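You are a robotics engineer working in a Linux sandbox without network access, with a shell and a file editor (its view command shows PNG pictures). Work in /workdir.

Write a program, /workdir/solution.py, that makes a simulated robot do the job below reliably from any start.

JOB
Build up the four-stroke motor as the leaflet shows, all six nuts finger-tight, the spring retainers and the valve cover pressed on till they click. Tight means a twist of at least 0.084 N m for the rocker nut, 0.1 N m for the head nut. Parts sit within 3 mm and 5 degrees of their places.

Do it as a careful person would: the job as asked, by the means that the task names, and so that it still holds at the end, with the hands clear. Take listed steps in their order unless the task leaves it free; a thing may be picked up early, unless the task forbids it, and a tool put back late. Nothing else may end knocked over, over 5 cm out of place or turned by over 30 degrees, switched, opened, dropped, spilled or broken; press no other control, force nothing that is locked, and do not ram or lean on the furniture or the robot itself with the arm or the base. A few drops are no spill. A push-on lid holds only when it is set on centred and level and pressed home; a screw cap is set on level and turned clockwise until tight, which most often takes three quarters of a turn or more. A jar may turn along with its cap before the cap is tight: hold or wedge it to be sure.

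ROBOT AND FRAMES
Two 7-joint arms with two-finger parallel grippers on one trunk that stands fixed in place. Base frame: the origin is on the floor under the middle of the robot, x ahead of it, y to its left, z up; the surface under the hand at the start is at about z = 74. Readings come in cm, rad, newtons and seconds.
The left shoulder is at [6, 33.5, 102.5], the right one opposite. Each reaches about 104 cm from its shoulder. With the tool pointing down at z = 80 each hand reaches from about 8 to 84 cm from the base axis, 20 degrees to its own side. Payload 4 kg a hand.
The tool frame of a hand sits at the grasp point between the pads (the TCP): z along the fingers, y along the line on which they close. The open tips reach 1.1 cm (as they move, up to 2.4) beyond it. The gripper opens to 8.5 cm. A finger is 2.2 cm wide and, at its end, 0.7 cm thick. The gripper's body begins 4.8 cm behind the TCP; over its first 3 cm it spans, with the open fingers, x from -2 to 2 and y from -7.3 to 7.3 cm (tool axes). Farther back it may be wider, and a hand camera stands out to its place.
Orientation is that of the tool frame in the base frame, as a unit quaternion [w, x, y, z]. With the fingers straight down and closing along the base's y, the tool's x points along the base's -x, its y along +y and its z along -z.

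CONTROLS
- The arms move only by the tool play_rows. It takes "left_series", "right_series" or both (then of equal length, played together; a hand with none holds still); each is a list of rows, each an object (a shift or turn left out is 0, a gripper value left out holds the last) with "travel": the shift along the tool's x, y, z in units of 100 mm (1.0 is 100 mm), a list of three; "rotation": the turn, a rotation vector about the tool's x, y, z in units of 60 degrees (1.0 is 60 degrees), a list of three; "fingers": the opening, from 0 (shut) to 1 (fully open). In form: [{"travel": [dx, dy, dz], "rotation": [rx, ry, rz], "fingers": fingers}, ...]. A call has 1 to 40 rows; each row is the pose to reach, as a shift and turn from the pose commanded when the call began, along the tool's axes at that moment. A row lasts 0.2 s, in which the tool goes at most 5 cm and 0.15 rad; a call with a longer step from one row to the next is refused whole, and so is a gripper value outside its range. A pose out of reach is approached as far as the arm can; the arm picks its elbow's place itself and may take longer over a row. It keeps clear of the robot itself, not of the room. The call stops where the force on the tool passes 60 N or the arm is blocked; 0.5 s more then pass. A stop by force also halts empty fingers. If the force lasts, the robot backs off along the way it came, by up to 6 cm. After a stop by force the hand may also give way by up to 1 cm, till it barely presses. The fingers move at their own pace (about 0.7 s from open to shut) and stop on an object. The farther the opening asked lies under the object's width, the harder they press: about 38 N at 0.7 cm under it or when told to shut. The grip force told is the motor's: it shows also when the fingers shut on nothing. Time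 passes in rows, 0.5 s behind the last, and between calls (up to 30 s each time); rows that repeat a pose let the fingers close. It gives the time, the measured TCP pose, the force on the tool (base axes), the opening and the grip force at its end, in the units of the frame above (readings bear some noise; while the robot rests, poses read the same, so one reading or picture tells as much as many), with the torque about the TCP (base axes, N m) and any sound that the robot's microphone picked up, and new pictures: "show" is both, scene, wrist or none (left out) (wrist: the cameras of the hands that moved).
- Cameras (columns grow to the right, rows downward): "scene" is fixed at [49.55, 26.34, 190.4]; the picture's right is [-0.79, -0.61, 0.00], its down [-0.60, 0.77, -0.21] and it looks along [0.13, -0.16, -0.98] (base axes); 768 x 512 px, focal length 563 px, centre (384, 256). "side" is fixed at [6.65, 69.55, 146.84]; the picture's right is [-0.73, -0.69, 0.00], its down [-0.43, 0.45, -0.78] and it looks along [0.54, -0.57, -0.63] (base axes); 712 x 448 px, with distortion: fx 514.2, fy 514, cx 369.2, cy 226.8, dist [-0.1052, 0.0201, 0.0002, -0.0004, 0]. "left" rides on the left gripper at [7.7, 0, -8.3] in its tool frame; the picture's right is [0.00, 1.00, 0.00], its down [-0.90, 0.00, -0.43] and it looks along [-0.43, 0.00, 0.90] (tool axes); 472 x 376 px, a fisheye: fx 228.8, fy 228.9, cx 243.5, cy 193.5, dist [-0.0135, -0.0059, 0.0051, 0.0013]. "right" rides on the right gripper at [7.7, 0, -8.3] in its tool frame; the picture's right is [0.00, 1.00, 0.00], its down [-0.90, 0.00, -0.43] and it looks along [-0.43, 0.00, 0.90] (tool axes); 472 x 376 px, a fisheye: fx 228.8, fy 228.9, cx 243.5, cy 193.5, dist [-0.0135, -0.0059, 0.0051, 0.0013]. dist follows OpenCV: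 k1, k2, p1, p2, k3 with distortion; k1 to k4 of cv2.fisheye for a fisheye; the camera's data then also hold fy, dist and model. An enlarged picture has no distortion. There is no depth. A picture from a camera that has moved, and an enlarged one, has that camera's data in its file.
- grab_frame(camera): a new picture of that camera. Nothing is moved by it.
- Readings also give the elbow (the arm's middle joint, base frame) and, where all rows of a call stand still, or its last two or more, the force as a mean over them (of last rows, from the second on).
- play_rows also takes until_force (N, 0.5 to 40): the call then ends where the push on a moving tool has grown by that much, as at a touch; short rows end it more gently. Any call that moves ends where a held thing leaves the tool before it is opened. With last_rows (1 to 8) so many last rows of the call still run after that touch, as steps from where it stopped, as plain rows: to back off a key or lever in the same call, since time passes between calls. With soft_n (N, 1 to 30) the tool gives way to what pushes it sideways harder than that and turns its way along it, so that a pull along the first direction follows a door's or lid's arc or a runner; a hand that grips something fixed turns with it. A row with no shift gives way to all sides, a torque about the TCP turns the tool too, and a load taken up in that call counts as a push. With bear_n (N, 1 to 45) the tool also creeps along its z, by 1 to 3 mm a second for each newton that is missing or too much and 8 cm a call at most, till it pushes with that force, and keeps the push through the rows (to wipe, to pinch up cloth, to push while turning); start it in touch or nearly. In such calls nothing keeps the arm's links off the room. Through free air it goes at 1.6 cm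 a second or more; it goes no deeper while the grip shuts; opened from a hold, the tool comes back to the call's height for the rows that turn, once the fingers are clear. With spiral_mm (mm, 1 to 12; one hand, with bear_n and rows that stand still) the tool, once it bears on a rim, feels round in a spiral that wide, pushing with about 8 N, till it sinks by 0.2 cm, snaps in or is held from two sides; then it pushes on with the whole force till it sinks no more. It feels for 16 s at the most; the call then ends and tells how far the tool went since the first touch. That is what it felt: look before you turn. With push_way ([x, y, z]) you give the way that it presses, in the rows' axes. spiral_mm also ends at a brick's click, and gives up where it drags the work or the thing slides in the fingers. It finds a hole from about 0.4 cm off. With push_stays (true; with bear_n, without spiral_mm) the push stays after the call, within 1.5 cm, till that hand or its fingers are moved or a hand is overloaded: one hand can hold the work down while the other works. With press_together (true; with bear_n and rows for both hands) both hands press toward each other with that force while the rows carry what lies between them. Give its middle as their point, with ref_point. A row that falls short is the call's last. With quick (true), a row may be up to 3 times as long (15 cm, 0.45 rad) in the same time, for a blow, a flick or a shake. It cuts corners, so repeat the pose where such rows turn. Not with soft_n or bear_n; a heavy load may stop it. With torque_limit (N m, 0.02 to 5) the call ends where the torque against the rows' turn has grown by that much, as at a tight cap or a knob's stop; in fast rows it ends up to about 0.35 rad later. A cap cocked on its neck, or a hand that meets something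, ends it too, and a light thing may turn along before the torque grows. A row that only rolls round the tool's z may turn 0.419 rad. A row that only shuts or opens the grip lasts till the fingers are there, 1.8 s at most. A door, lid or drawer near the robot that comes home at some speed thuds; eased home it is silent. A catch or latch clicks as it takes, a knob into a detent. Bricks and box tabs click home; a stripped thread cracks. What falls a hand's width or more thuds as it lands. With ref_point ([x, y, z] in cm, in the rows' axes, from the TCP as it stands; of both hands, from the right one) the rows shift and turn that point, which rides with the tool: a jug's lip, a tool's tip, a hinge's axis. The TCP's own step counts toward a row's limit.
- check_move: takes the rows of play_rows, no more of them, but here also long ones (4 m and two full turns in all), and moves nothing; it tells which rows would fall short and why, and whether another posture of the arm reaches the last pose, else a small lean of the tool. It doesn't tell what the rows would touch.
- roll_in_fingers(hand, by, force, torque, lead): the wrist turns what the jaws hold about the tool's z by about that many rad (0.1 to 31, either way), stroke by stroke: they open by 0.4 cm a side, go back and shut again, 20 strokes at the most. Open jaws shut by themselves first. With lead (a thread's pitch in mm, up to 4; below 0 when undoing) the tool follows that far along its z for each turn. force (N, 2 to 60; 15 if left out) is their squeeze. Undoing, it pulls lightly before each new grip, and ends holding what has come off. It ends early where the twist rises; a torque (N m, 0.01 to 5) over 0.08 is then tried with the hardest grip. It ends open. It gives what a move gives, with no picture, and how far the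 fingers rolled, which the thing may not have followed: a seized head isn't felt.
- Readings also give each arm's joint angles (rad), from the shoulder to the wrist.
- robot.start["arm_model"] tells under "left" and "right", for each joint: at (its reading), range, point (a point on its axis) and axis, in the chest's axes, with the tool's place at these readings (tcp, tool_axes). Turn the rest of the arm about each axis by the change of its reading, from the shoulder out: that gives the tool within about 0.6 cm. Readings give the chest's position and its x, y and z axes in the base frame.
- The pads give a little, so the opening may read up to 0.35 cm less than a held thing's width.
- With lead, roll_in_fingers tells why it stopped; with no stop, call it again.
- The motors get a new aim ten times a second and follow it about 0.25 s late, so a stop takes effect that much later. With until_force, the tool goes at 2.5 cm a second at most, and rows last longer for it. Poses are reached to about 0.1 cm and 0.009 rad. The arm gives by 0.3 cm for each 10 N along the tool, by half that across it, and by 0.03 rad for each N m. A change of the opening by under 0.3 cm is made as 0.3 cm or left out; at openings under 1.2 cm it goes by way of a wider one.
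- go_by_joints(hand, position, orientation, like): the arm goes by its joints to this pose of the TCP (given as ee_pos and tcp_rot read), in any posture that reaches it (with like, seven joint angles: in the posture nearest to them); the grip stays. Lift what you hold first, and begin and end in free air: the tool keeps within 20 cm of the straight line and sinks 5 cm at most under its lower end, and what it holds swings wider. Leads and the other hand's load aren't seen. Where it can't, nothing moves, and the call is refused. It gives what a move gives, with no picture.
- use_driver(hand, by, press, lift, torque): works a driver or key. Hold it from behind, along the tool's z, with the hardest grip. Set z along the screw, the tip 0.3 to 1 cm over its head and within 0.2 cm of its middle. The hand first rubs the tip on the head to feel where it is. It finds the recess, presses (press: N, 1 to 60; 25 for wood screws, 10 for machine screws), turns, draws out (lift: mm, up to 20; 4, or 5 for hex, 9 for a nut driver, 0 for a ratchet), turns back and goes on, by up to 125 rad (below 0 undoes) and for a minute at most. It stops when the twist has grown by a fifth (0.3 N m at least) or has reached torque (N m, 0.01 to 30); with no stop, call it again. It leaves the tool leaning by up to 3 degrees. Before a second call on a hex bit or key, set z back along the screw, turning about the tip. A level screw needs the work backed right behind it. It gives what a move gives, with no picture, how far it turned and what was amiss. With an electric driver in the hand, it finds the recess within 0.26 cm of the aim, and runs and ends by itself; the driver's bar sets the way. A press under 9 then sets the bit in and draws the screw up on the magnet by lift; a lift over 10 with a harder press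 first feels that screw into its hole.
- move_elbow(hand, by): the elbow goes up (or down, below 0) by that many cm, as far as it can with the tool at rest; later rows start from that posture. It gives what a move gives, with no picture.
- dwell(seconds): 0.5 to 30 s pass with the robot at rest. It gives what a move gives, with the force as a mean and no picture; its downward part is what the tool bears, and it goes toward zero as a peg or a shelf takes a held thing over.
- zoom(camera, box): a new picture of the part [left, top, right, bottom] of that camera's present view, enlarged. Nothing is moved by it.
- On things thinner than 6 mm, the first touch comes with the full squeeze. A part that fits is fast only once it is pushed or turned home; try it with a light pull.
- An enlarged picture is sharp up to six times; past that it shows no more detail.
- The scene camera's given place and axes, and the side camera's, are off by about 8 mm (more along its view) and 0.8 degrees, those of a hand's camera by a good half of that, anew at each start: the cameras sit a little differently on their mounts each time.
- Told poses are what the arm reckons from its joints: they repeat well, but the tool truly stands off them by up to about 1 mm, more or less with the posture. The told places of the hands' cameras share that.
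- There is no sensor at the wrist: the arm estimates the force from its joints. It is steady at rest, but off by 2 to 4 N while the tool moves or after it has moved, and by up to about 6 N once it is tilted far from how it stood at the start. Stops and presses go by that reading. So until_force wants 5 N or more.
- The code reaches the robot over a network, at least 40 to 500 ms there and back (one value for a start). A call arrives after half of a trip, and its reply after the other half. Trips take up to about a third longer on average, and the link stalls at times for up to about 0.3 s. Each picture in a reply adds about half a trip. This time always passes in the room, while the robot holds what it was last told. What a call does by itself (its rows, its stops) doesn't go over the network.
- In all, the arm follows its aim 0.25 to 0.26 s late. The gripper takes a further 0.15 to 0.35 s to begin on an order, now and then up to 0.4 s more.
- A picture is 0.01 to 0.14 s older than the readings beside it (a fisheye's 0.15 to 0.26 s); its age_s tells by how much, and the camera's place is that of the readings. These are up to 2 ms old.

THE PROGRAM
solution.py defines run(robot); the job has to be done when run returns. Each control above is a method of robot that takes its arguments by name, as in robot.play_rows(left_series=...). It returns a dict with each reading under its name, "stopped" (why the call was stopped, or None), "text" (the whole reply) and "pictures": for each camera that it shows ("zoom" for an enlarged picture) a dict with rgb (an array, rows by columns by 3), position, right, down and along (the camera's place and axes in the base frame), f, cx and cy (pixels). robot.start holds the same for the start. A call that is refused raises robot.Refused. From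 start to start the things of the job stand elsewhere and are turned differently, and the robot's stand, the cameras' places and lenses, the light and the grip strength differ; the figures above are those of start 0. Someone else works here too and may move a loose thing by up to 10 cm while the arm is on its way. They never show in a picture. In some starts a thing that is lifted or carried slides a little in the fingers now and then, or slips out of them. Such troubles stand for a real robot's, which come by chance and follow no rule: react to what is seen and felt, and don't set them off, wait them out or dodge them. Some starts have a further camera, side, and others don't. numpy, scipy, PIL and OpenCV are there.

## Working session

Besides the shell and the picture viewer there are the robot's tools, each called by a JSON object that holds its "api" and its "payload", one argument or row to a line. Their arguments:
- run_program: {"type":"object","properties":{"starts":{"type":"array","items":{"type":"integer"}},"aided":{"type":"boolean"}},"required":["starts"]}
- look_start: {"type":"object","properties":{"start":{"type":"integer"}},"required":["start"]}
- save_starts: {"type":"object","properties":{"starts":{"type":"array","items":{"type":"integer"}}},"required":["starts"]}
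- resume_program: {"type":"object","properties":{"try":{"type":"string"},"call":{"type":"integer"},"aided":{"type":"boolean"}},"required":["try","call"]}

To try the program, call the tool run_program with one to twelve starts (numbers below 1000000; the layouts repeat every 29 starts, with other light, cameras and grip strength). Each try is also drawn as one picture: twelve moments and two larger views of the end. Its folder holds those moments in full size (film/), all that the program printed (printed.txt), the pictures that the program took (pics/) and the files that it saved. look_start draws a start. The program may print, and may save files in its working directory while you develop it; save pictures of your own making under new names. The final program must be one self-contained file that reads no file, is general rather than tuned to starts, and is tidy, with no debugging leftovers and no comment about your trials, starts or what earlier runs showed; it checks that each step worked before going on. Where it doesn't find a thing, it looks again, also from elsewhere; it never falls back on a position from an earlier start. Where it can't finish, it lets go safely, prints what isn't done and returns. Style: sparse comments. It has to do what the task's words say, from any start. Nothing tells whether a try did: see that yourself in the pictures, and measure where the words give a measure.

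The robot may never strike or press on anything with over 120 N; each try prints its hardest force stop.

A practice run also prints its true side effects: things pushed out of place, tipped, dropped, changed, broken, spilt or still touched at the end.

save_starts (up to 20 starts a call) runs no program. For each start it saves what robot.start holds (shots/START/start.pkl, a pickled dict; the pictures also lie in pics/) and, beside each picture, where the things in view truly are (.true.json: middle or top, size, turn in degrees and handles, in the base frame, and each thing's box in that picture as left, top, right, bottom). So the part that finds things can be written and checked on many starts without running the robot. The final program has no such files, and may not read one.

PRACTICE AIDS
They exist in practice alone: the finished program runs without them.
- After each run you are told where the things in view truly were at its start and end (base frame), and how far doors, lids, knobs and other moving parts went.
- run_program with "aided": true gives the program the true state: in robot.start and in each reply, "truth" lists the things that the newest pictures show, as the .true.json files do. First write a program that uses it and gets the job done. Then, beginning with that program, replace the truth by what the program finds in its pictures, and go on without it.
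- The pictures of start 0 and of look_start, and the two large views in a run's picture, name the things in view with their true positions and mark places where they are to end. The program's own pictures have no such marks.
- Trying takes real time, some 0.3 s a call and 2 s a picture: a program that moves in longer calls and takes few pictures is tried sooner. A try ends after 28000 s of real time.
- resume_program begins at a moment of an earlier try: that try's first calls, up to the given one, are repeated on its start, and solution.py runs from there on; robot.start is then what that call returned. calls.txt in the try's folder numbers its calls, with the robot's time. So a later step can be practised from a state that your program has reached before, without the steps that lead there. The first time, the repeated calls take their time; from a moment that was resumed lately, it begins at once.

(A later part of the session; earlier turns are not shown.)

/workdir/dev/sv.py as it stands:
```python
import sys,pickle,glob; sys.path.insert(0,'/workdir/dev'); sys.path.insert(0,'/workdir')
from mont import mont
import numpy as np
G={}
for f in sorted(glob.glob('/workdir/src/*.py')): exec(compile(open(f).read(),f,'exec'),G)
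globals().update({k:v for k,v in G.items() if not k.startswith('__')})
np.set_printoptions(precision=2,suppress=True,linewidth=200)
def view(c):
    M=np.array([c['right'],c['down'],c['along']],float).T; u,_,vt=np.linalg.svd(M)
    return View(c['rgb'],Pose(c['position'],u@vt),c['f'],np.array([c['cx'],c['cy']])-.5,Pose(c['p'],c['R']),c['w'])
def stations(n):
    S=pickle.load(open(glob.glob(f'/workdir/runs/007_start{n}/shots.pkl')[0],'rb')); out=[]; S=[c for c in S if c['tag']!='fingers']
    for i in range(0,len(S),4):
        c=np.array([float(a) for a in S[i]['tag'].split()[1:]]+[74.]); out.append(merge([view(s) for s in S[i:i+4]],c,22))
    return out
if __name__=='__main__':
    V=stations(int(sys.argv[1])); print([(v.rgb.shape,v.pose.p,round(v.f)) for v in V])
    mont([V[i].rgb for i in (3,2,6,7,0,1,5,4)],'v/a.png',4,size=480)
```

```bash
cd /workdir; cat src/60_bench.py src/70_job.py
```

```text
# ---------------------------------------------------------------- the bench

# Stations from which the table is surveyed: the tool's x, its tilt, and the x of the square that it looks at.
ROWS = ((44, 0.0, 46), (58, 0.15, 63), (79, 0.5, 79))
COLUMNS = {"left": (50, 30, 10), "right": (-46, -28, -10)}
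STATIONS = [(side, y, *row) for side in COLUMNS for i, row in enumerate(ROWS) for y in COLUMNS[side][::-1 if i % 2 else 1]]
SURE, PLAUSIBLE = 0.5, 0.3


@dataclass
class Load:
    part: Part
    arm: Arm
    grip: Grip
    hold: Pose

    @property
    def pose(self):
        return self.arm.pose @ self.hold.inv()


class Bench:
    """What is known to lie on the table, and the ways to look at it and move it."""

    def __init__(self, robot):
        self.arms = {side: Arm(robot, side) for side in COLUMNS}
        self.parts, self.doubts = [], []
        self.clutter, self.load = None, None

    def all_of(self, kind, mounted=False):
        return [part for part in self.parts if part.kind is kind and part.mounted == mounted]

    def terrain(self, *without):
        return Terrain(self.clutter, [part for part in self.parts if part not in without])

    def screens(self, view, part):
        """All that may hide the part in this view."""
        near = [other.body for other in self.parts if other is not part
                and norm(other.centre - part.centre) < other.kind.shape.radius + part.kind.shape.radius + 5]
        held = [(self.load.part.kind.shape, self.load.pose)] if self.load and self.load.part is not part else []
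        return near + held + [view.hand]

    # ------------------------------------------------------------ getting about

    def wake(self):
        for arm in self.arms.values():
            arm.unfold(Pose((44, 42 * arm.sign, 106), downward(arm.sign * np.pi / 2)))
        for arm in self.arms.values():
            for x, y in ((50, 44), (42, 30), (44, 14)):
                arm.follow(arm.route(arm.aim, Pose((x, y * arm.sign, 104), downward(np.pi))))
                if arm.calibrate():
                    break
            else:
                raise Trouble(f"the {arm.side} camera does not show the fingers")
            arm.follow(arm.route(arm.aim, arm.home), 8.5)

    def travel(self, arm, goal, width=None):
        """Goes over all that stands in the way, no higher than it must."""
        for other in self.arms.values():
            if other is not arm and goal is not arm.home and not other.is_at(other.home, 2):
                self.travel(other, other.home)
        path = arm.route(arm.aim, goal) if self.clutter is None else self.way(arm, goal, width)
        arm.follow(path, width)
        arm.settle()

    def way(self, arm, goal, width):
        terrain = self.terrain()
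        body = [finger_shape(round(w, 1)).skin[::3] for w in (arm.width, width or arm.width)] + [wrist_shape().skin]
        if self.load and self.load.arm is arm:
            body.append(self.load.hold.inv()(self.load.part.kind.shape.skin[::3]))
        body = np.vstack(body)

        def excess(poses, layer, room):
            return max(0, room + max(terrain.depth(arm.within_reach(pose)(body), layer) for pose in poses))

        def gate(pose, height):
            ends = [pose.moved(way * (height - pose.p[2]) / way[2]) for way in (UP, pose.R[:, 2])]
            return min(((3 * excess(between(pose, end, 1.5), 2, 0) + excess([end], -1, 1), end) for end in ends), key=lambda item: item[0])

        ways = []
        for height in np.arange(max(arm.pose.p[2], goal.p[2]), max(arm.pose.p[2], goal.p[2], 109) + 1, 2.0):
            (leaving, up), (arriving, down) = gate(arm.pose, height), gate(goal, height)
            detour = [pose.moved(min(0, 56 - pose.p[0]) * EX) for pose in (up, down)]
            for corners in ([up, down], [up, *detour, down]):
                risk = leaving + arriving + excess(arm.route(*corners, fineness=2), -1, 1)
                ways.append((10 * risk + height + len(corners), corners))
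            if min(cost for cost, _ in ways) <= height + 4:
                break
        corners = min(ways, key=lambda way: way[0])[1]
        path = [arm.within_reach(pose) for pose in arm.route(arm.aim, *corners, goal)]
        return [pose for a, b in zip([arm.aim] + path, path) for pose in between(a, b)]

    def park(self):
        for arm in self.arms.values():
            if not arm.is_at(arm.home, 2):
                self.travel(arm, arm.home)

    # ------------------------------------------------------------ looking

    def photograph(self, stations):
        views = []
        for side, y, x, tilt, middle in stations:
            self.travel(self.arms[side], Pose((x, y, 106), downward(np.pi, tilt)), 8.5)
            views.append(self.arms[side].overview(middle, y, 21))
        return views

    def missing(self):
        return [kind for kind in LARGE + SMALL + (ROD,)
                for _ in range(kind.count - sum(part.kind is kind for part in self.parts))]

    def take_stock(self, views, fallen):
        found = detect(views, self.missing(), self.parts, self.doubts, fallen)
        self.parts += found
        for holder in (part for part in found if part.kind is HOLDER):
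            rods = [Part(ROD, holder.pose @ Pose((x, 0, 0.6)), holder.quality) for x in (-2.35, 2.35)]
            self.parts += rods[:self.missing().count(ROD)]
        return found

    def survey(self, fallen=False):
        views = self.photograph(STATIONS)
        self.parts = [part for part in self.parts if part.mounted or part.quality > SURE]
        far = [view for view in views if view.pose.p[0] > 60]
        self.parts += [] if self.all_of(BALL) else find_ball(far)
        self.parts += [] if self.all_of(LEAFLET) else find_leaflets(far)
        self.take_stock(views, fallen)
        self.clutter = clutter_map(views, self.parts)

    def look_around(self, spot, fallen):
        """Looks for what is missing from the stations that are nearest to the spot."""
        nearest = sorted(STATIONS, key=lambda station: norm(vec(station[4], station[1]) - spot[:2]))[:4]
        self.take_stock(self.photograph([station for station in STATIONS if station in nearest]), fallen)

    def locate(self, arm, part, radius=1.2):
        """Takes a close look at a part that rests where it was last seen, or near; tells whether it is there."""
        shape = part.kind.shape
        view = arm.look(part.centre, shape.radius + radius)
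        screens = self.screens(view, part)
        if part.kind is ROD and part.pose.R[2, 2] > 0.9:
            tilts = [turn(vec(a, b, 0)) for a in (-0.05, 0, 0.05) for b in (-0.05, 0, 0.05)]
            guesses, slack, radius = [Pose(part.pose.p, R @ about_z(part.pose.yaw)) for R in tilts], vec(0.3, 0.3, 0.02, 0.06, 0.06, 0), 0.7
        else:
            spread = 0 if not part.kind.period and part.pose.R[2, 2] > 0.9 else min(0.5, 0.7 / shape.radius)
            guesses, slack = [part.pose.turned(about_z(yaw), part.centre) for yaw in np.unique(np.linspace(-spread, spread, 7))], ON_TABLE
        ranked = search(view, shape, guesses, radius, np.clip(0.02 * shape.radius, 0.04, 0.1), screens)
        seen = [Part(part.kind, fit([(view, shape, screens)], pose, slack, reach=0.2)) for _, pose in ranked[:3]]
        quality, pose = max(((rating(view, one, screens), one.pose) for one in seen), key=lambda item: item[0], default=(0, None))
        if quality > PLAUSIBLE:
            part.pose, part.quality = pose, quality
        return quality > PLAUSIBLE

    def gauge(self):
        """Measures how the load sits in the fingers."""
        load, arm = self.load, self.load.arm
        shape, expected = load.part.kind.shape, load.pose
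        view = arm.look(expected(shape.centre), shape.radius + 0.6)
        sights, pivot = [(view, shape, [view.hand])], vec(*load.grip.centre)
        slack = vec(0.08, 0.03, 0.12, 0.015, 0.06, 0.015)
        swings = np.linspace(-1, 1, 7) * min(0.3, 1.2 / shape.radius)
        guesses = [expected.turned(turn(angle * arm.pose.R[:, 1]), expected(pivot)).raised(-drop)
                   for angle in swings for drop in (-0.3, 0, 0.3, 0.6)]
        guesses.sort(key=lambda pose: -agreement(view, shape, pose, [view.hand])[0])
        fits = [fit(sights, pose, slack, arm.pose.R, 0.25, pivot) for pose in [expected] + guesses[:3]]
        scores = [agreement(view, shape, pose, [view.hand])[0] for pose in fits]
        best = int(np.argmax(vec(0.06, 0, 0, 0) + scores))
        load.hold = fits[best].inv() @ arm.pose
        return scores[best]

    # ------------------------------------------------------------ taking and putting down

    def stand_off(self, part, plan):
        """The tool's pose over a part from which it is looked at and taken."""
        tool = part.pose @ plan.hold
        top = part.pose(part.kind.shape.corners)[:, 2].max()
        clear = max(2.5, top + 1.2 - tool(finger_shape(round(plan.grip.width + plan.grip.gap, 1)).corners)[:, 2].min())
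        return tool.moved(tool.R[:, 2] * clear / tool.R[2, 2])

    def take(self, part, plan):
        """Closes the fingers on a part that lies where the plan has it, and lifts it clear."""
        arm, grip, tool = plan.arm, plan.grip, part.pose @ plan.hold
        way = tool.R[:, 2]
        above = self.stand_off(part, plan)
        arm.follow(between(arm.aim, above) + between(above, tool.moved(-way * min(2.0, 0.7 * norm(above.p - tool.p))), 0.6))
        touched = arm.feel(tool, 0.3, 8)
        if touched and (tool.p - arm.pose.p) @ way > 0.3:
            arm.move(above)
            raise Trouble(f"something is in the way of the {part.kind.name}")
        arm.fingers(max(0, grip.width - grip.pinch))
        if not -0.35 < arm.width - grip.width < 0.3 or arm.width < max(0, grip.width - grip.pinch) + 0.1:
            arm.fingers(grip.width + grip.gap)
            arm.move(above)
            raise Trouble(f"the fingers missed the {part.kind.name}")
        self.parts.remove(part)
        self.load = Load(part, arm, grip, plan.hold @ Pose(tool.inv()(arm.pose.p) * (1, 0, 1)))
        arm.move(arm.aim.raised(4.0 if part.kind is ROD else 1.5), stride=0.6)

    def let_go(self, pose, gap=None):
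        """Opens the fingers and draws them off the part, which stays at the pose."""
        load, arm = self.load, self.load.arm
        load.part.pose, self.load = pose, None
        self.parts.append(load.part)
        arm.fingers(load.grip.width + (gap or load.grip.gap))
        above = arm.aim.raised(0.3)
        arm.follow([above] + between(above, arm.within_reach(self.stand_off(load.part, load)), 0.8))
        arm.settle()

    def put_down(self, goal):
        load, arm = self.load, self.load.arm
        self.travel(arm, (goal @ load.hold).raised(2.0))
        self.gauge()
        arm.move((goal @ load.hold).raised(0.7))
        arm.feel((goal @ load.hold).raised(-0.1), 0.15)
        self.let_go(goal)


# ---------------------------------------------------------------- the job

@dataclass
class Step:
    """Heights are over the carrier's base: where the part ends and where it starts to go on."""
    kind: Kind
    carrier: Kind
    marks: Shape
    places: list
    seat: float
    entry: float
    rest: float = 0.0
    push: float = 0.0
    astride: tuple = ()
    pitch: float = 0.0
    twist: float = 0.0


MIDDLE, STUD_ENDS, VALVE_GEAR = [(0, 0)], stud_ends_shape(), valve_gear_shape(0.1)
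STEPS = (
    Step(GASKET, BLOCK, BLOCK.shape, MIDDLE, BLOCK_TOP, BLOCK_TOP + 4.1, rest=0.35),
    Step(HEAD, BLOCK, BLOCK.shape, MIDDLE, BLOCK_TOP + 0.2, BLOCK_TOP + 4.1),
    Step(HEAD_NUT, HEAD, STUD_ENDS, STUDS, 3.0, 3.9, rest=0.7, pitch=0.125, twist=0.18),
    Step(PLATE, HEAD, VALVE_GEAR, MIDDLE, 4.4, 7.5),
    Step(ROD, PLATE, PLATE.shape, ROD_HOLES, 2.05 - ROD_LENGTH, 0.25),
    Step(SPRING, HEAD, VALVE_GEAR, VALVES, 3.0, 6.45),
    Step(RETAINER, HEAD, VALVE_GEAR, VALVES, 5.4, 6.45, rest=0.15, push=22, astride=(0.9, 0.75)),
    Step(ROCKER, HEAD, VALVE_GEAR, ROCKER_STUDS, 6.4, 7.5),
    Step(ROCKER_NUT, HEAD, VALVE_GEAR, ROCKER_STUDS, 6.65, 7.5, rest=0.65, pitch=0.1, twist=0.15),
    Step(COVER, HEAD, VALVE_GEAR, MIDDLE, 3.0, 8.6, rest=0.3, push=25, astride=(3.2, 6.2)),
)
HOVER = 1.2
SIXTH = np.pi / 3


class Job(Bench):
    def carrier(self, step):
        return next(part for part in self.parts if part.kind is step.carrier)

    def seat(self, step, place, yaw=0.0):
        return self.carrier(step).pose @ flat(*place, step.seat, yaw)

    # ------------------------------------------------------------ fetching

    def plan(self, step, place):
        """The easiest part to take, a plan for it, and whether that plan leads to its seat or only to a better place."""
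        arms, seat = self.arms.values(), self.seat(step, place).raised(step.rest)
        rise, options = step.entry + HOVER - step.seat - step.rest, []
        for part in self.all_of(step.kind):
            terrain = self.terrain(part)
            plan = choose(arms, terrain, part, alike(seat, step.kind.period), rise, True, -2.0 * bool(step.pitch))
            options += [(plan.cost, part, plan, True)] if plan else []
            if step.kind not in (GASKET, ROD) and (not plan or plan.cost > 7):
                attitude = ON_ITS_SIDE if part.pose.R[2, 2] < -0.9 else UPRIGHT
                goals = [flat(*spot, TABLE, yaw) @ step.kind.resting(attitude)
                         for spot in terrain.free_spots(step.kind.shape.radius)[:1] for yaw in np.arange(24) * np.pi / 12]
                plan = goals and choose(arms, terrain, part, goals, 2.0, False)
                options += [(plan.cost + 4, part, plan, False)] if plan else []
        if not options:
            raise Trouble(f"no way to take the {step.kind.name}")
        return min(options, key=lambda option: option[0] + 20 * max(0, SURE - option[1].quality))[1:]

    def fetch(self, step, place):
        """Ends with a part in the fingers in a hold that fits the seat; gives its yaw on the seat."""
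        sighted = None
        for _ in range(12):
            if not self.all_of(step.kind):
                self.survey(fallen=True)
            part, plan, final = self.plan(step, place)
            arm, part.pose = plan.arm, plan.start
            if final and step.kind.shape.radius > 6.5 and sighted is not arm:
                self.travel(arm, (plan.goal @ plan.hold).raised(step.entry + HOVER - step.seat - step.rest), 8.5)
                self.sight(arm, step, place)
                sighted = arm
            self.travel(arm, self.stand_off(part, plan), plan.grip.width + plan.grip.gap)
            if not self.locate(arm, part):
                self.give_up_on(part)
            elif norm(part.pose.p - plan.start.p) < 0.7 and self.terrain(part).room(part.pose @ plan.hold, arm.width):
                self.take(part, plan)
                if final:
                    return (self.carrier(step).pose.inv() @ plan.goal).yaw
                self.put_down(plan.goal)
        raise Trouble(f"the {step.kind.name} could not be fetched")

    def give_up_on(self, part):
        self.parts.remove(part)
        self.doubts.append(part)
        self.look_around(part.centre, fallen=True)

    # ------------------------------------------------------------ fitting

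    def sight(self, arm, step, place):
        """Measures the carrier from where the arm is, around the seat."""
        carrier, large = self.carrier(step), step.kind.shape.radius > 6.5
        spot = vec(*place, step.entry - (3.0 if large else 0.6))
        view = arm.look(carrier.pose(spot), 9.0 if large else 2.5 if step.marks is STUD_ENDS else 4.5)
        screens = [screen for screen in self.screens(view, carrier) if screen[0] is not BLOCK.shape]
        slack = vec(0.15, 0.15, 0, 0, 0, 0 if step.marks is STUD_ENDS else 0.01)
        guesses = [carrier.pose] + [pose for _, pose in search(view, step.marks, [carrier.pose], 0.35, 0.04, screens, spot)]
        fits = [fit([(view, step.marks, screens)], pose, slack, reach=0.15, pivot=spot) for pose in guesses]
        quality, pose = max(((agreement(view, step.marks, pose, screens)[0], pose) for pose in fits), key=lambda item: item[0])
        if quality > PLAUSIBLE:
            shift = pose @ carrier.pose.inv()
            for part in self.parts:
                if part.mounted or part is carrier:
                    part.pose = shift @ part.pose
        return quality

    def insert(self, step, place, yaw):
        """Lowers the load onto its seat, or as far as it goes without force."""
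        load, arm = self.load, self.load.arm
        entry = step.entry - step.seat

        def tool(height):
            return (self.seat(step, place, yaw) @ load.hold).raised(height)

        def height():
            return arm.pose.p[2] - tool(0).p[2]

        def sink():
            if height() < step.rest + 1.0 or not arm.feel(arm.aim.raised(step.rest + 0.6 - height()), 0.3):
                arm.feel(arm.aim.raised(step.rest - 0.15 - height()), 0.12)
            return height() < step.rest + 0.13

        for attempt in range(4):
            self.travel(arm, tool(entry + HOVER))
            if step.kind.shape.radius < 6.5:
                self.sight(arm, step, place)
            self.gauge()
            arm.follow(between(arm.aim, tool(entry + 0.9)) + between(tool(entry + 0.9), tool(entry + 0.55), 0.12))
            drift = (arm.aim.p - arm.pose.p) * (1, 1, 0)
            arm.move(tool(entry + 0.25).moved(drift), stride=0.1)
            if not arm.feel(arm.aim.raised(max(-0.85, step.rest - entry - 0.4)), 0.12) and sink() or height() < step.rest + 0.13:
                return
            arm.play([arm.aim], bear_n=8, spiral_mm=3, push_way=(-arm.aim.R[2]).tolist())
            if sink():
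                return
            arm.move(arm.aim.raised(entry + HOVER - height()), stride=0.5)
        raise Trouble(f"the {step.kind.name} does not go on")

    def press(self, step, arm, part):
        """Pushes the part down with the fingertips, one on either side of its middle, till it clicks."""
        width, height = step.astride
        R = arm.aim.R
        tips = vec(np.clip(-15 * R[2, 0], -0.65, 0.65), 0, tip_depth(width))
        tool = Pose(part.pose(vec(0, 0, height + step.rest + 0.3)) - R @ tips, R)
        arm.fingers(width)
        arm.follow(between(arm.aim, tool.raised(1.0)) + between(tool.raised(1.0), tool, 0.25))
        clicked = False
        for force in (step.push, step.push + 7, step.push + 14):
            arm.play([arm.aim] * 12, bear_n=force, push_way=(-arm.aim.R[2]).tolist())
            clicked = "snap" in arm.text or "click" in arm.text
            if clicked:
                break
        arm.move(arm.within_reach(arm.aim.raised(3.0)), stride=1.0)
        arm.settle()
        return clicked

    def thread(self, step, seat):
        """Turns the held nut down its stud, stroke by stroke, and tightens it."""
        load, arm = self.load, self.load.arm
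        grip, axis = load.grip, load.pose.p
        lead, turned = step.pitch / (2 * np.pi), 0.0

        def stroke(path, **options):
            yaws = np.unwrap([pose.yaw for pose in [arm.aim] + path])
            arm.play(path, **options)
            return yaws[0] - yaws[1 + np.argmin([norm(rotvec(pose.R.T @ arm.pose.R)) for pose in path])]

        def upright():
            tips = vec(*axis[:2], seat.p[2] + max(0, step.rest - lead * turned) + grip.floor + 0.05)
            return arm.within_reach(Pose(tips + tip_depth(grip.width) * UP, downward(arm.aim.yaw + np.pi)), tips + 0.4 * UP)

        def roll(pose, by, sink):
            n = int(abs(by) / 0.4) + 1
            return [pose @ flat(0, 0, sink * by * i / n, by * i / n) for i in range(n + 1)]

        def wind_back(sixths):
            arm.fingers(grip.width + 0.7)
            arm.follow(between(arm.aim, upright())[:-1] + roll(upright(), -SIXTH * sixths, 0))

        def room():
            return 2.6 - arm.posture(arm.aim)[2]

        arm.move(arm.aim.raised(-0.08))
        for _ in range(3):
            if room() > 0.5:
                angles = np.arange(0.125, min(room(), 5), 0.125)
                turned += stroke([arm.within_reach(arm.aim.turned(about_z(-a), axis).raised(-lead * a), axis + UP) for a in angles], torque_limit=0.2)
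        if not arm.feel(arm.aim.raised(0.5), 0.12):
            return False
        load.part.pose, load.part.mounted, self.load = seat, True, None
        self.parts.append(load.part)
        for _ in range(16):
            wind_back(int((5.25 - room()) / SIXTH) + 0.5 * (arm.width > grip.width + 0.1))
            arm.fingers(grip.width - 0.2)
            axis = axis + 0.7 * arm.pose.R[:, 1] * ((arm.pose.p - arm.aim.p) @ arm.pose.R[:, 1])
            gain = stroke(roll(arm.aim, room(), lead), torque_limit=0.15)
            turned += gain
            if arm.stopped and lead * turned > step.rest - 0.1:
                break
        wind_back(round(arm.posture(arm.aim)[2] / SIXTH))
        for _ in range(3):
            arm.note(arm.robot.roll_in_fingers(hand=arm.side, by=4.0, lead=10 * step.pitch, torque=step.twist))
            if "rose to the torque" in (arm.stopped or ""):
                break
        arm.move(arm.within_reach(arm.aim.raised(3.0)), stride=0.8)
        arm.settle()
        return True

    def check(self, arm, part):
        """Tells whether the part is seen on its seat."""
        shape = part.kind.shape
        view = arm.look(part.centre if part.kind is not ROD else part.pose(10 * UP), min(shape.radius, 3.0 if part.kind is ROD else 99) + 1.5)
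        screens = self.screens(view, part)
        guesses = [part.pose @ flat(0, 0, z, yaw) for z in (0, 0.3, 0.6) for yaw in (np.arange(4) * SIXTH / 4 if part.kind.period == SIXTH else [0])]
        fits = [fit([(view, shape, screens)], pose, vec(0.08, 0.08, 0.2, 0.01, 0.01, 0.1), reach=0.25) for pose in guesses]
        quality, pose = max(((agreement(view, shape, pose, screens)[0], pose) for pose in fits), key=lambda item: item[0])
        return quality, part.pose.inv() @ pose

    def attempt(self, step, place):
        yaw = self.fetch(step, place)
        part, arm = self.load.part, self.load.arm
        self.insert(step, place, yaw)
        if step.pitch:
            if not self.thread(step, self.seat(step, place, yaw)):
                raise Trouble("no thread")
        else:
            self.let_go(self.seat(step, place, yaw), 0.6)
            if step.push:
                self.press(step, arm, part)
        part.mounted = True
        _, offset = self.check(arm, part)
        if part.kind in (HEAD, PLATE):
            part.pose = part.pose @ flat(*offset.p[:2], 0, offset.yaw)

    def mount(self, step, place):
        for _ in range(4):
            try:
                return self.attempt(step, place)
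            except Lost:
                load, self.load = self.load, None
                self.look_around(load.pose.p, fallen=True)
        raise Trouble(f"the {step.kind.name} keeps slipping")


def run(robot):
    job = Job(robot)
    job.wake()
    job.survey()
    for step in STEPS:
        for place in step.places:
            job.mount(step, place)
    job.park()
```

```bash
cd /workdir; cat dev/dbg.py dev/dry.py dev/dry.sh dev/lay.py dev/b.py dev/lg.sh dev/ed.py dev/skip.py
```

```text
# ======== development hooks
import time, pickle, zlib, base64, traceback, os
np.set_printoptions(precision=2, suppress=True, linewidth=220)
_log = open('log.txt', 'w'); META = []; D = dict(n=0, t=0, view=None, t0=time.time())
SKIP = ()
KN = {k.name: k for k in LARGE + SMALL + (ROD, BALL, LEAFLET)}
def log(*a): print(f"[{D['n']} {D['t']:.0f}s]", *a, file=_log, flush=True)
def extra(t): return ' | '.join(l.split('; the commanded pose now lies')[0].replace('the commanded pose is now the measured one', 'RESYNC') for l in t.split('\n') if l and not any(l.startswith(k) for k in ('left_', 'right_', 'chest', 'left joints', 'right joints', 'time_s', 'stops so far')))
def pp(P): return (P.p, P.R)
def pr(P): return f"{P.p} r{np.degrees(rotvec(P.R)).round(1)}"
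class Spy:
    def __init__(s, robot):
        s._r = robot; s.start = dict(robot.start); s.Refused = robot.Refused
        if RESUME:
            D['n'] = RESUME['n']; s.start.update(s.dwell(seconds=.5)); s.start['pictures'] = {c: s.grab_frame(camera=c)['pictures'][c] for c in ('left', 'right')}
    def __getattr__(s, k):
        f = getattr(s._r, k)
        def g(**kw):
            try: r = f(**kw)
            except Exception as e: log('REFUSED', k, str(e)[:300]); raise
            D['truth'] = r.get('truth', D.get('truth')); D['n'] += 1; D['t'] = r.get('time_s', D['t'])
            if k in ('play_rows', 'roll_in_fingers'):
                side = kw.get('hand') or ('left' if 'left_series' in kw else 'right'); rows = kw.get(side + '_series', [])
                o = {a: b for a, b in kw.items() if not a.endswith('series') and a != 'push_way'}
                log('   .', side[0], len(rows), o or '', f"g{rows[0]['fingers']*8.5:.1f}" if rows and 'fingers' in rows[0] else '', np.array(r[side + '_ee_pos']), 'e', (np.array(r[side + '_ee_pos']) - D.pop('goal').p if 'goal' in D else ''), 'F', np.array(r[side + '_ft_force']).round(1), 'M%.2f' % r[side + '_moment'][2], 'w', r[side + '_grip_width'], r[side + '_grip_force'], 'q7 %.1f' % r[side + '_joint angles'][6], extra(r['text'])[:230])
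            if k == 'dwell' and 'arm' in D: log('   . dwell', np.array(r[D['arm'].side + '_ee_pos']), 'e', np.array(r[D['arm'].side + '_ee_pos']) - D['arm'].aim.p, extra(r['text'])[:80])
            return r
        return g
_zoom = Arm.zoom
def zoom(s, points):
    v = _zoom(s, points); v.n = D['n']; D['view'] = v; return v
Arm.zoom = zoom
def tru(c):
    T = D.get('truth'); T = T.get('things') if isinstance(T, dict) else T
    if not T: return ''
    t = min(T, key=lambda t: norm(t['centre'] - c)); return f"TRUE {t['name']} {t['centre'] - c} y{t['yaw']} t{t['tilt']} {t['foot_top_z']}"
def shot(tag, job, part, before, after, q):
    v = D['view']
    META.append(dict(n=v.n, tag=tag, kind=part.kind.name, cam=pp(v.pose), f=v.f, c=v.centre, tool=pp(v.tool), w=v.width, before=pp(before), after=pp(after), q=q,
                     others=[(o.kind.name, *pp(o.pose)) for o in job.parts if o is not part] + ([(job.load.part.kind.name, *pp(job.load.pose))] if job.load and job.load.part is not part else [])))
    pickle.dump(META, open('meta.pkl', 'wb'))
    d = after.p - before.p
    log(tag, part.kind.name, 'q', q, 'd(base)', d, 'd(tool)', d @ v.tool.R, 'r(tool)', np.degrees(rotvec(after.R @ before.R.T) @ v.tool.R).round(1), 'at', after.p, tru(after(part.kind.shape.centre)))
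def hook(cls, name):
    def deco(f):
        old = getattr(cls, name); setattr(cls, name, lambda s, *a, **k: f(old, s, *a, **k))
    return deco
@hook(Arm, 'play')
def _(old, s, path, *a, **k):
    D['arm'] = s; D['goal'] = path[-1]; return old(s, path, *a, **k)
@hook(Bench, 'locate')
def _(old, s, arm, part, *a, **k):
    b = part.pose; r = old(s, arm, part, *a, **k); shot('locate', s, part, b, part.pose, round(float(part.quality), 2) if r else -1); return r
@hook(Bench, 'gauge')
def _(old, s, *a, **k):
    b = s.load.pose; r = old(s, *a, **k); shot('gauge', s, s.load.part, b, s.load.pose, round(r, 2)); return r
@hook(Job, 'sight')
def _(old, s, arm, step, *a, **k):
    c = s.carrier(step); b = c.pose; r = old(s, arm, step, *a, **k); shot('sight', s, c, b, c.pose, round(r, 2)); return r
@hook(Job, 'check')
def _(old, s, arm, part, *a, **k):
    r = old(s, arm, part, *a, **k); shot('check', s, part, part.pose, part.pose @ r[1], round(r[0], 2)); return r
@hook(Job, 'plan')
def _(old, s, *a, **k):
    t = time.process_time(); r = part, p, final = old(s, *a, **k)
    log('PLAN', part.kind.name, part.centre, 'q%.2f' % part.quality, p.arm.side, 'final' if final else 'STAGE', 'cost %.1f' % p.cost, 'grip', part.kind.grips.index(p.grip), 'slant %.0f %.0f' % (slant(p.start @ p.hold), slant(p.goal @ p.hold)), 'roll %.1f %.1f' % (p.arm.posture(p.start @ p.hold)[2], p.arm.posture(p.goal @ p.hold)[2]), '%.1fs' % (time.process_time() - t)); return r
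@hook(Bench, 'take_stock')
def _(old, s, views, *a, **k):
    r = old(s, views, *a, **k)
    log('STOCK', ' '.join(f'{p.kind.name}({p.centre[0]:.0f},{p.centre[1]:.0f}){p.quality:.2f}' for p in s.parts if not p.mounted), 'MISSING', [k.name for k in s.missing()])
    pickle.dump([dict(rgb=cv2.imencode('.jpg', v.rgb, [1, 97, cv2.IMWRITE_JPEG_SAMPLING_FACTOR, cv2.IMWRITE_JPEG_SAMPLING_FACTOR_444])[1], cam=pp(v.pose), f=v.f, c=v.centre, tool=pp(v.tool), w=v.width) for v in views], open(f"survey{D['n']}.pkl", 'wb')); return r
def plain(p): return (p.kind.name, *pp(p.pose), p.quality, p.mounted)
@hook(Job, 'mount')
def _(old, s, step, place):
    i = [(a, b) for a in STEPS for b in a.places].index((step, place))
    if RESUME and i < RESUME['i']: return
    if i >= UNTIL or i in SKIP: return
    pickle.dump(dict(n=D['n'], i=i, parts=[plain(p) for p in s.parts], clutter=zlib.compress(np.uint8(s.clutter * 2).tobytes()), err={k: pp(a.mount_error) for k, a in s.arms.items()}), open(f'state{i}.pkl', 'wb'))
    log('==== STEP', i, step.kind.name, place, 'real %.0f' % (time.time() - D['t0'])); return old(s, step, place)
if RESUME:
    RESUME = pickle.loads(base64.b64decode(RESUME))
    @hook(Bench, 'wake')
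    def _(old, s):
        for k, a in s.arms.items(): a.mount_error = Pose(*RESUME['err'][k])
        s.parts = [Part(KN[a], Pose(p, R), q, m) for a, p, R, q, m in RESUME['parts']]
        s.clutter = np.float32(np.frombuffer(zlib.decompress(RESUME['clutter']), np.uint8).reshape(300, 520) / 2); D['skip'] = 1
    @hook(Bench, 'survey')
    def _(old, s, *a, **k):
        if not D.pop('skip', 0): old(s, *a, **k)
_run = run
def run(robot):
    try: _run(Spy(robot))
    except Exception as e: log(traceback.format_exc()); print('EXC', repr(e)[:100])
    import resource; log('END real %.0f cpu %.0f mem %d' % (time.time() - D['t0'], time.process_time(), resource.getrusage(0).ru_maxrss // 1024), {k: v for k, v in os.environ.items() if 'THREAD' in k})
from lay import *
def dry(J):
    out=[]; T=time.time()
    for step in STEPS:
        for place in step.places:
            for k in range(3):
                try: part,p,final=J.plan(step,place)
                except Trouble as e: out.append(f'FAIL {step.kind.name} {[q.centre[:2].round().tolist() for q in J.all_of(step.kind)]}'); break
                if p.cost>6.5 or (not final and step.kind is not ROCKER_NUT): out.append(f"{step.kind.name}({part.centre[0]:.0f},{part.centre[1]:.0f}){p.arm.side[0]}{'' if final else ' ST'} c{p.cost:.0f} g{part.kind.grips.index(p.grip)} s{slant(p.start@p.hold):.0f}/{slant(p.goal@p.hold):.0f}")
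                part.pose=p.goal.raised(-step.rest*final); part.mounted=final
                if final: break
    return out+['%.0fs'%(time.time()-T)]
if __name__=='__main__':
    for n in eval(sys.argv[1]): print(n,'; '.join(dry(lay(n))),flush=True)
cd /workdir; python dev/dry.py "list(${1:-range(1,29)})[::2]" > v/l1.txt & python dev/dry.py "list(${1:-range(1,29)})[1::2]" > v/l2.txt; wait; sort -n v/l1.txt v/l2.txt
import sys,time,os,zlib; sys.path.insert(0,'/workdir/dev')
from mv import *
from tr import truth
from PIL import Image
cv2.setNumThreads(1)
class FA(Arm):
    def __init__(s,side):
        s.side=side; s.sign=1 if side=='left' else -1; s.shoulder=vec(6,33.54*s.sign,102.5); s.mount=Pose((7.7,0,-8.3))
def where(n):
    for d in sorted(glob.glob('/workdir/runs/*_start*')):
        r,s=int(d.split('/')[-1][:3]),int(d.split('start')[-1])
        if r>=22 and s==n and any(120<int(f.split('survey')[-1][:-4])<160 for f in glob.glob(d+'/survey*.pkl') if f[-5].isdigit()): return r,s
def have(): return [n for n in range(29) if where(n)]
def views(n): return surveys(*where(n))
def blank():
    J=Job.__new__(Job); J.arms={s:FA(s) for s in ('left','right')}; J.parts,J.doubts,J.load=[],[],None; return J
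def lay(n,redo=''):
    f=f'/workdir/v/J{n}.pkl'; J=blank(); V=None
    if os.path.exists(f) and 'd' not in redo:
        P,J.clutter=pickle.load(open(f,'rb')); J.parts=[Part(KN[a],Pose(p,R),q) for a,p,R,q in P]
    else: V=views(n); J.photograph=lambda st:V; J.survey(); redo+='s'
    if 'c' in redo: J.clutter=clutter_map(V or views(n),J.parts)
    if redo: pickle.dump(([(p.kind.name,p.pose.p,p.pose.R,p.quality) for p in J.parts],J.clutter),open(f,'wb'))
    return J
def from_state(run,s,i):
    R=pickle.load(open(f'/workdir/runs/{run:03d}_start{s}/state{i}.pkl','rb')); J=blank()
    J.parts=[Part(KN[a], Pose(p, Rr), q, m) for a, p, Rr, q, m in R['parts']]
    J.clutter=np.float32(np.frombuffer(zlib.decompress(R['clutter']), np.uint8).reshape(300, 520) / 2); return J
def show(J):
    T=J.terrain(); return np.ascontiguousarray(cv2.applyColorMap(np.uint8(np.sqrt(T.layers[0]/3000)*255),cv2.COLORMAP_TURBO)[::-1,::-1,::-1][150:800,100:1500])
def report(n,J):
    T=truth(n%29); T=T.values() if isinstance(T,dict) else T; bad=[]
    for t in T:
        d,p=min(((norm(p.centre[:2]-t['centre'][:2]),p) for p in J.parts),key=lambda x:x[0])
        if d>.7 or p.kind.name.split()[-1] not in t['name']: bad.append((t['name'],t['centre'][:2],p.kind.name,round(d,1)))
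    return f"{n} {[p.pose.p[:2].round().tolist() for p in J.parts if p.kind in (BALL,LEAFLET)]} missing {[k.name for k in J.missing()]} bad {bad} low {[(p.kind.name,round(p.quality,2)) for p in J.parts if p.quality<.5]}"
def sheet(ns,f='v/a.png',cols=3,k=.45):
    ims=[cv2.putText(cv2.resize(show(lay(n)),None,fx=k,fy=k,interpolation=cv2.INTER_AREA),str(n),(5,int(630*k)),0,.7,(255,255,255),2) for n in ns]; ims+=[ims[0]*0]*(-len(ims)%cols)
    Image.fromarray(np.vstack([np.hstack(ims[i:i+cols]) for i in range(0,len(ims),cols)])).save(f)
if __name__=='__main__':
    for n in eval(sys.argv[1]): print(report(n,lay(n,sys.argv[2])),flush=True)
"""b.py [until] [try_dir step] [extra.py]: builds solution.py with hooks"""
import sys,glob,base64,pickle
a=sys.argv[1:]; ex=[x for x in a if x.endswith('.py')]; a=[x for x in a if x not in ex]
s=''.join(open(f).read() for f in sorted(glob.glob('/workdir/src/*.py')))
R=None
if len(a)>2:
    raw=open(f'/workdir/runs/{a[1]}/state{a[2]}.pkl','rb').read(); R=base64.b64encode(raw).decode(); print('resume call',pickle.loads(raw)['n'])
s+=f'\nUNTIL={a[0] if a else 99}\nRESUME={R!r}\n'+open('/workdir/dev/dbg.py').read()+''.join(open(f).read() for f in ex)
open('/workdir/solution.py','w').write(s); compile(s,'s','exec')
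#!/bin/bash
# lg.sh RUN START [from-step] [to-step] [v]
f=/workdir/runs/$(printf %03d $1)_start$2/log.txt
awk -v a=${3:--1} -v b=${4:-99} 'BEGIN{s=-1} /==== STEP/{s=$5} s>=a&&s<=b' $f | sed -E 's/stopped in row ([0-9]+) \((left|right) hand\): the force on the tool changed[^|]*/TOUCH\1/; s/ +/ /g; s/\[ /[/g' | if [ -z "$5" ]; then grep -v '\] \. [lr] '; else cat; fi | cut -c1-${W:-230}
def rep(f,a,b,n=None):
    f='/workdir/src/'+f; s=open(f).read(); assert a in s,a
    open(f,'w').write(s.replace(a,b))
def block(f,start,end,new):
    f='/workdir/src/'+f; s=open(f).read(); i=s.index(start); j=s.index(end,i+1) if end else len(s)
    open(f,'w').write(s[:i]+new+s[j:])
SKIP = (2, 3, 4, 5)
```

```bash
cd /workdir; cat dev/mv.py; cat tr.py; cat dev/ov.py | head -30; cat v/fe1.txt v/fe2.txt | cut -c1-260 | head -60
```

```text
"""mv.py RUN START 'tags or call numbers' [cols] [size] [raw]"""
from ov import *
from PIL import Image
KN={k.name:k for k in LARGE+SMALL+(ROD,BALL,LEAFLET)}
def rd(run,s): return f'/workdir/runs/{run:03d}_start{s}'
def metas(run,s):
    M=pickle.load(open(rd(run,s)+'/meta.pkl','rb')); Z=sorted(glob.glob(rd(run,s)+'/pics/*_zoom.png'),key=lambda f:int(f.split('/')[-1].split('_')[0]))
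    calls=[int(l.split()[0]) for l in open(rd(run,s)+'/calls.txt') if l.rstrip().endswith('zoom')][-len(Z):]; F=dict(zip(calls,Z))
    for m in M: m['file']=F.get(m['n'])
    return M
def mview(m): return View(np.array(Image.open(m['file']).convert('RGB')),Pose(*m['cam']),m['f'],m['c'],Pose(*m['tool']),m['w'])
def mscreens(m,v): return [(KN[a].shape,Pose(p,R)) for a,p,R in m['others'] if norm(p-m['after'][0])<25]+[v.hand]
def overlay(m,pose=None,raw=False,k=1):
    v=mview(m); return draw(v,[] if raw else [(KN[m['kind']].shape,pose or Pose(*m['after']),mscreens(m,v))],k=k)
def pick(run,s,what):
    M=metas(run,s); return [m for w in what.split(',') for m in M if str(m['n'])==w or w==m['tag'] or w==m['tag']+':'+m['kind'] or w==m['kind']]
if __name__=='__main__':
    a=sys.argv; M=[dict(m,s=s) for s in a[2].split(',') for m in pick(int(a[1]),s,a[3])]
    mont([overlay(m,raw=len(a)>6) for m in M],'v/a.png',int(a[4]) if len(a)>4 else 3,[f"{m['s']}:{m['n']} {m['tag']} {m['kind']} {m['q']}" for m in M],int(a[5]) if len(a)>5 else 520)
def surveys(run,s,k=0):
    f=sorted(glob.glob(rd(run,s)+'/survey*.pkl'),key=lambda f:int(f.split('survey')[-1][:-4]))[k]
    return [unpack(dict(d,rgb=cv2.imdecode(d['rgb'],1))) for d in pickle.load(open(f,'rb'))]
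def crops(V,xy,half=9,n=4,mask=None,items=()):
    c=np.array([*xy,76.]); o=[]
    for v in sorted(V,key=lambda v:np.abs(v.pixel(c)/v.rgb.shape[0]-.5).max())[:n]:
        im=draw(v,items,k=1,gamma=1) if not mask else np.uint8(v.rgb*(.35+.65*v.mask(mask)[...,None]))
        u=v.pixel(c).astype(int); h=int(half*v.scale(c)); o.append(np.pad(im,((2*h,2*h),(2*h,2*h),(0,0)))[u[1]+h:u[1]+3*h,u[0]+h:u[0]+3*h])
    return o
import json,glob,pickle,numpy as np
def truth(n):
    T=[]
    for f in glob.glob(f'shots/{n}/pics/*.true.json'):
        for t in json.load(open(f))['things']:
            if not any(u['name']==t['name'] and u['centre']==t['centre'] for u in T): T.append(t)
    return T
import sys; sys.path.insert(0,'/workdir/dev')
from sv import *
g5=pickle.load(open('/workdir/v/g5.pkl','rb'))
def cal(c):
    h=np.array([g5['%s%d'%(c['side'][0].upper(),i)] for i in range(6)]); v=view(c); v.pose=v.pose@Pose(h[:3],turn(h[3:])); return v
def draw(v,items,k=2,im=None,gamma=.7):
    if im is None: im=cv2.resize((255*(v.rgb/255.)**gamma).astype(np.uint8),None,fx=k,fy=k,interpolation=cv2.INTER_CUBIC)
    for shape,pose,*sc in items:
        _,px,n=visible(v,shape,pose,sc[0] if sc else ())
        for u in px: cv2.circle(im,tuple(np.round(((u+.5)*k-.5)*8).astype(int)),8,(255,0,255),-1,cv2.LINE_AA,3)
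    return im
def fs(v): return [(finger_shape(round(v.width,1)),v.tool)]
def unpack(d): return View(d['rgb'],Pose(*d['cam']),d['f'],d['c'],Pose(*d['tool']),d['w'])
def survey(n):
    if n>=12: return [unpack(d) for d in pickle.load(open(f'/workdir/runs/021_start{n}/survey.pkl','rb'))]
    S=pickle.load(open(f'/workdir/runs/007_start{n}/shots.pkl','rb')); F=[view(c) for c in S if c['tag']=='fingers']
    E={'left':mount_error(F[:3])[1],'right':mount_error(F[3:])[1]}; S=[c for c in S if c['tag']!='fingers']; out=[]
    for i in range(0,len(S),4):
        T=[view(s) for s in S[i:i+4]]
        for t in T: t.pose=t.pose@E[S[i]['side']]
        out.append(merge(T,np.array([float(a) for a in S[i]['tag'].split()[1:]]+[74.]),21))
    return out
1 retainer(75,-1) ; head nut(75,6) s15:0 s15m:0/10 s25:4 s25m:0/10; head nut(77,-22) s0m:25/20 s7:20 s7m:25/10 s15:20
3 rocker nut(83,-28) s0m:12/20 s7:8 s7m:8/10 s15:0
5 head nut(71,-4) 
7 rocker nut(70,14) s7m:4/80 s15m:4/70 s25m:0/70
9 rocker(71,-1) s7m:0/30 s15m:4/20 s25:0 s25m:4/10; rocker nut(71,11) s0m:8/60 s7m:25/80 s15m:0/30 s25:4
11 rocker nut(75,-3) s0m:16/50 s7:30 s7m:12/30 s15:12
13 
15 rocker nut(74,2) s7m:40/50 s15m:30/50 s25m:25/40; rocker nut(71,22) s7:4 s7m:8/10 s15m:0/10 s25:16
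17 rocker(86,-22) s7m:16/10 s15:8 s15m:8/10 s25:12; head nut(72,13) s0m:0/10 s7:0 s7m:0/10 s15:4; head nut(77,7) s0m:40/30 s7m:16/20 s15:16 s15m:8/20
19 
21 rocker nut(78,-23) s0m:4/40 s7m:0/10 s15:0 s15m:0/30; rocker nut(64,6) s0m:20/50 s7:20 s7m:8/20 s15:0
23 head nut(90,8) s0m:55/20 s7m:55/10 s15:50 s15m:50/20
25 
27 rocker(81,0) s0m:30/10 s7:20 s7m:20/30 s15m:12/10; head nut(73,0) s0:40 s0m:8/20 s7:0 s7m:4/10
2 guide plate(77,9) s15:4 s15m:0/20 s25:12 s25m:0/20; rocker nut(64,-9) s0m:8/50 s7:12 s7m:8/10 s15:0
4 rocker(71,6) s0m:4/10 s7:0 s7m:4/10 s15:12; rocker(51,13) s0:40 s0m:4/90 s7:25 s7m:4/90; rocker nut(66,5) s0m:4/70 s7:12 s7m:0/50 s15:4; push rod(73,-4) s0:55 s7:55 s15:50 s25:50
6 head nut(74,-2) s0m:8/20 s7:0 s7m:0/10 s15:8
8 spring(71,-18) s25:35
10 
12 
14 retainer(85,-33) s7:12 s15:0 s25:12; retainer(76,3) s15:4 s25:4; rocker nut(71,18) s0m:8/70 s7m:4/60 s15:0 s15m:0/10
16 retainer(75,20) s7:4 s15:0 s25:0; spring(78,6) s7:12 s15:12 s25:4; rocker nut(75,15) 
18 
20 rocker(75,-7) s0m:8/20 s7m:4/90 s15m:16/10 s25m:25/10; rocker(53,-4) s0m:16/90 s7m:8/30 s15:12 s15m:4/90; rocker nut(84,-40) s7m:16/60 s15:0 s15m:0/10 s25:4
22 head nut(70,1) ; rocker nut(69,8) s0m:0/30 s7:4 s7m:0/10 s15:0; push rod(72,-30) ; push rod(73,-25) s0:50 s7:45 s15:45 s25:40
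24 
26 rocker(76,-2) s0m:16/90 s7m:16/90 s15:40 s15m:12/30; retainer(75,25) s15:4 s25:0; head nut(78,13) s7:8 s7m:8/10 s15m:0/30 s25:50; rocker nut(77,19) s0m:4/50 s7m:0/20 s15m:4/30 s25m:8/20
28 head nut(78,4) s15m:4/10 s25m:20/20; rocker nut(77,-1) s15m:4/60 s25m:12/70
```

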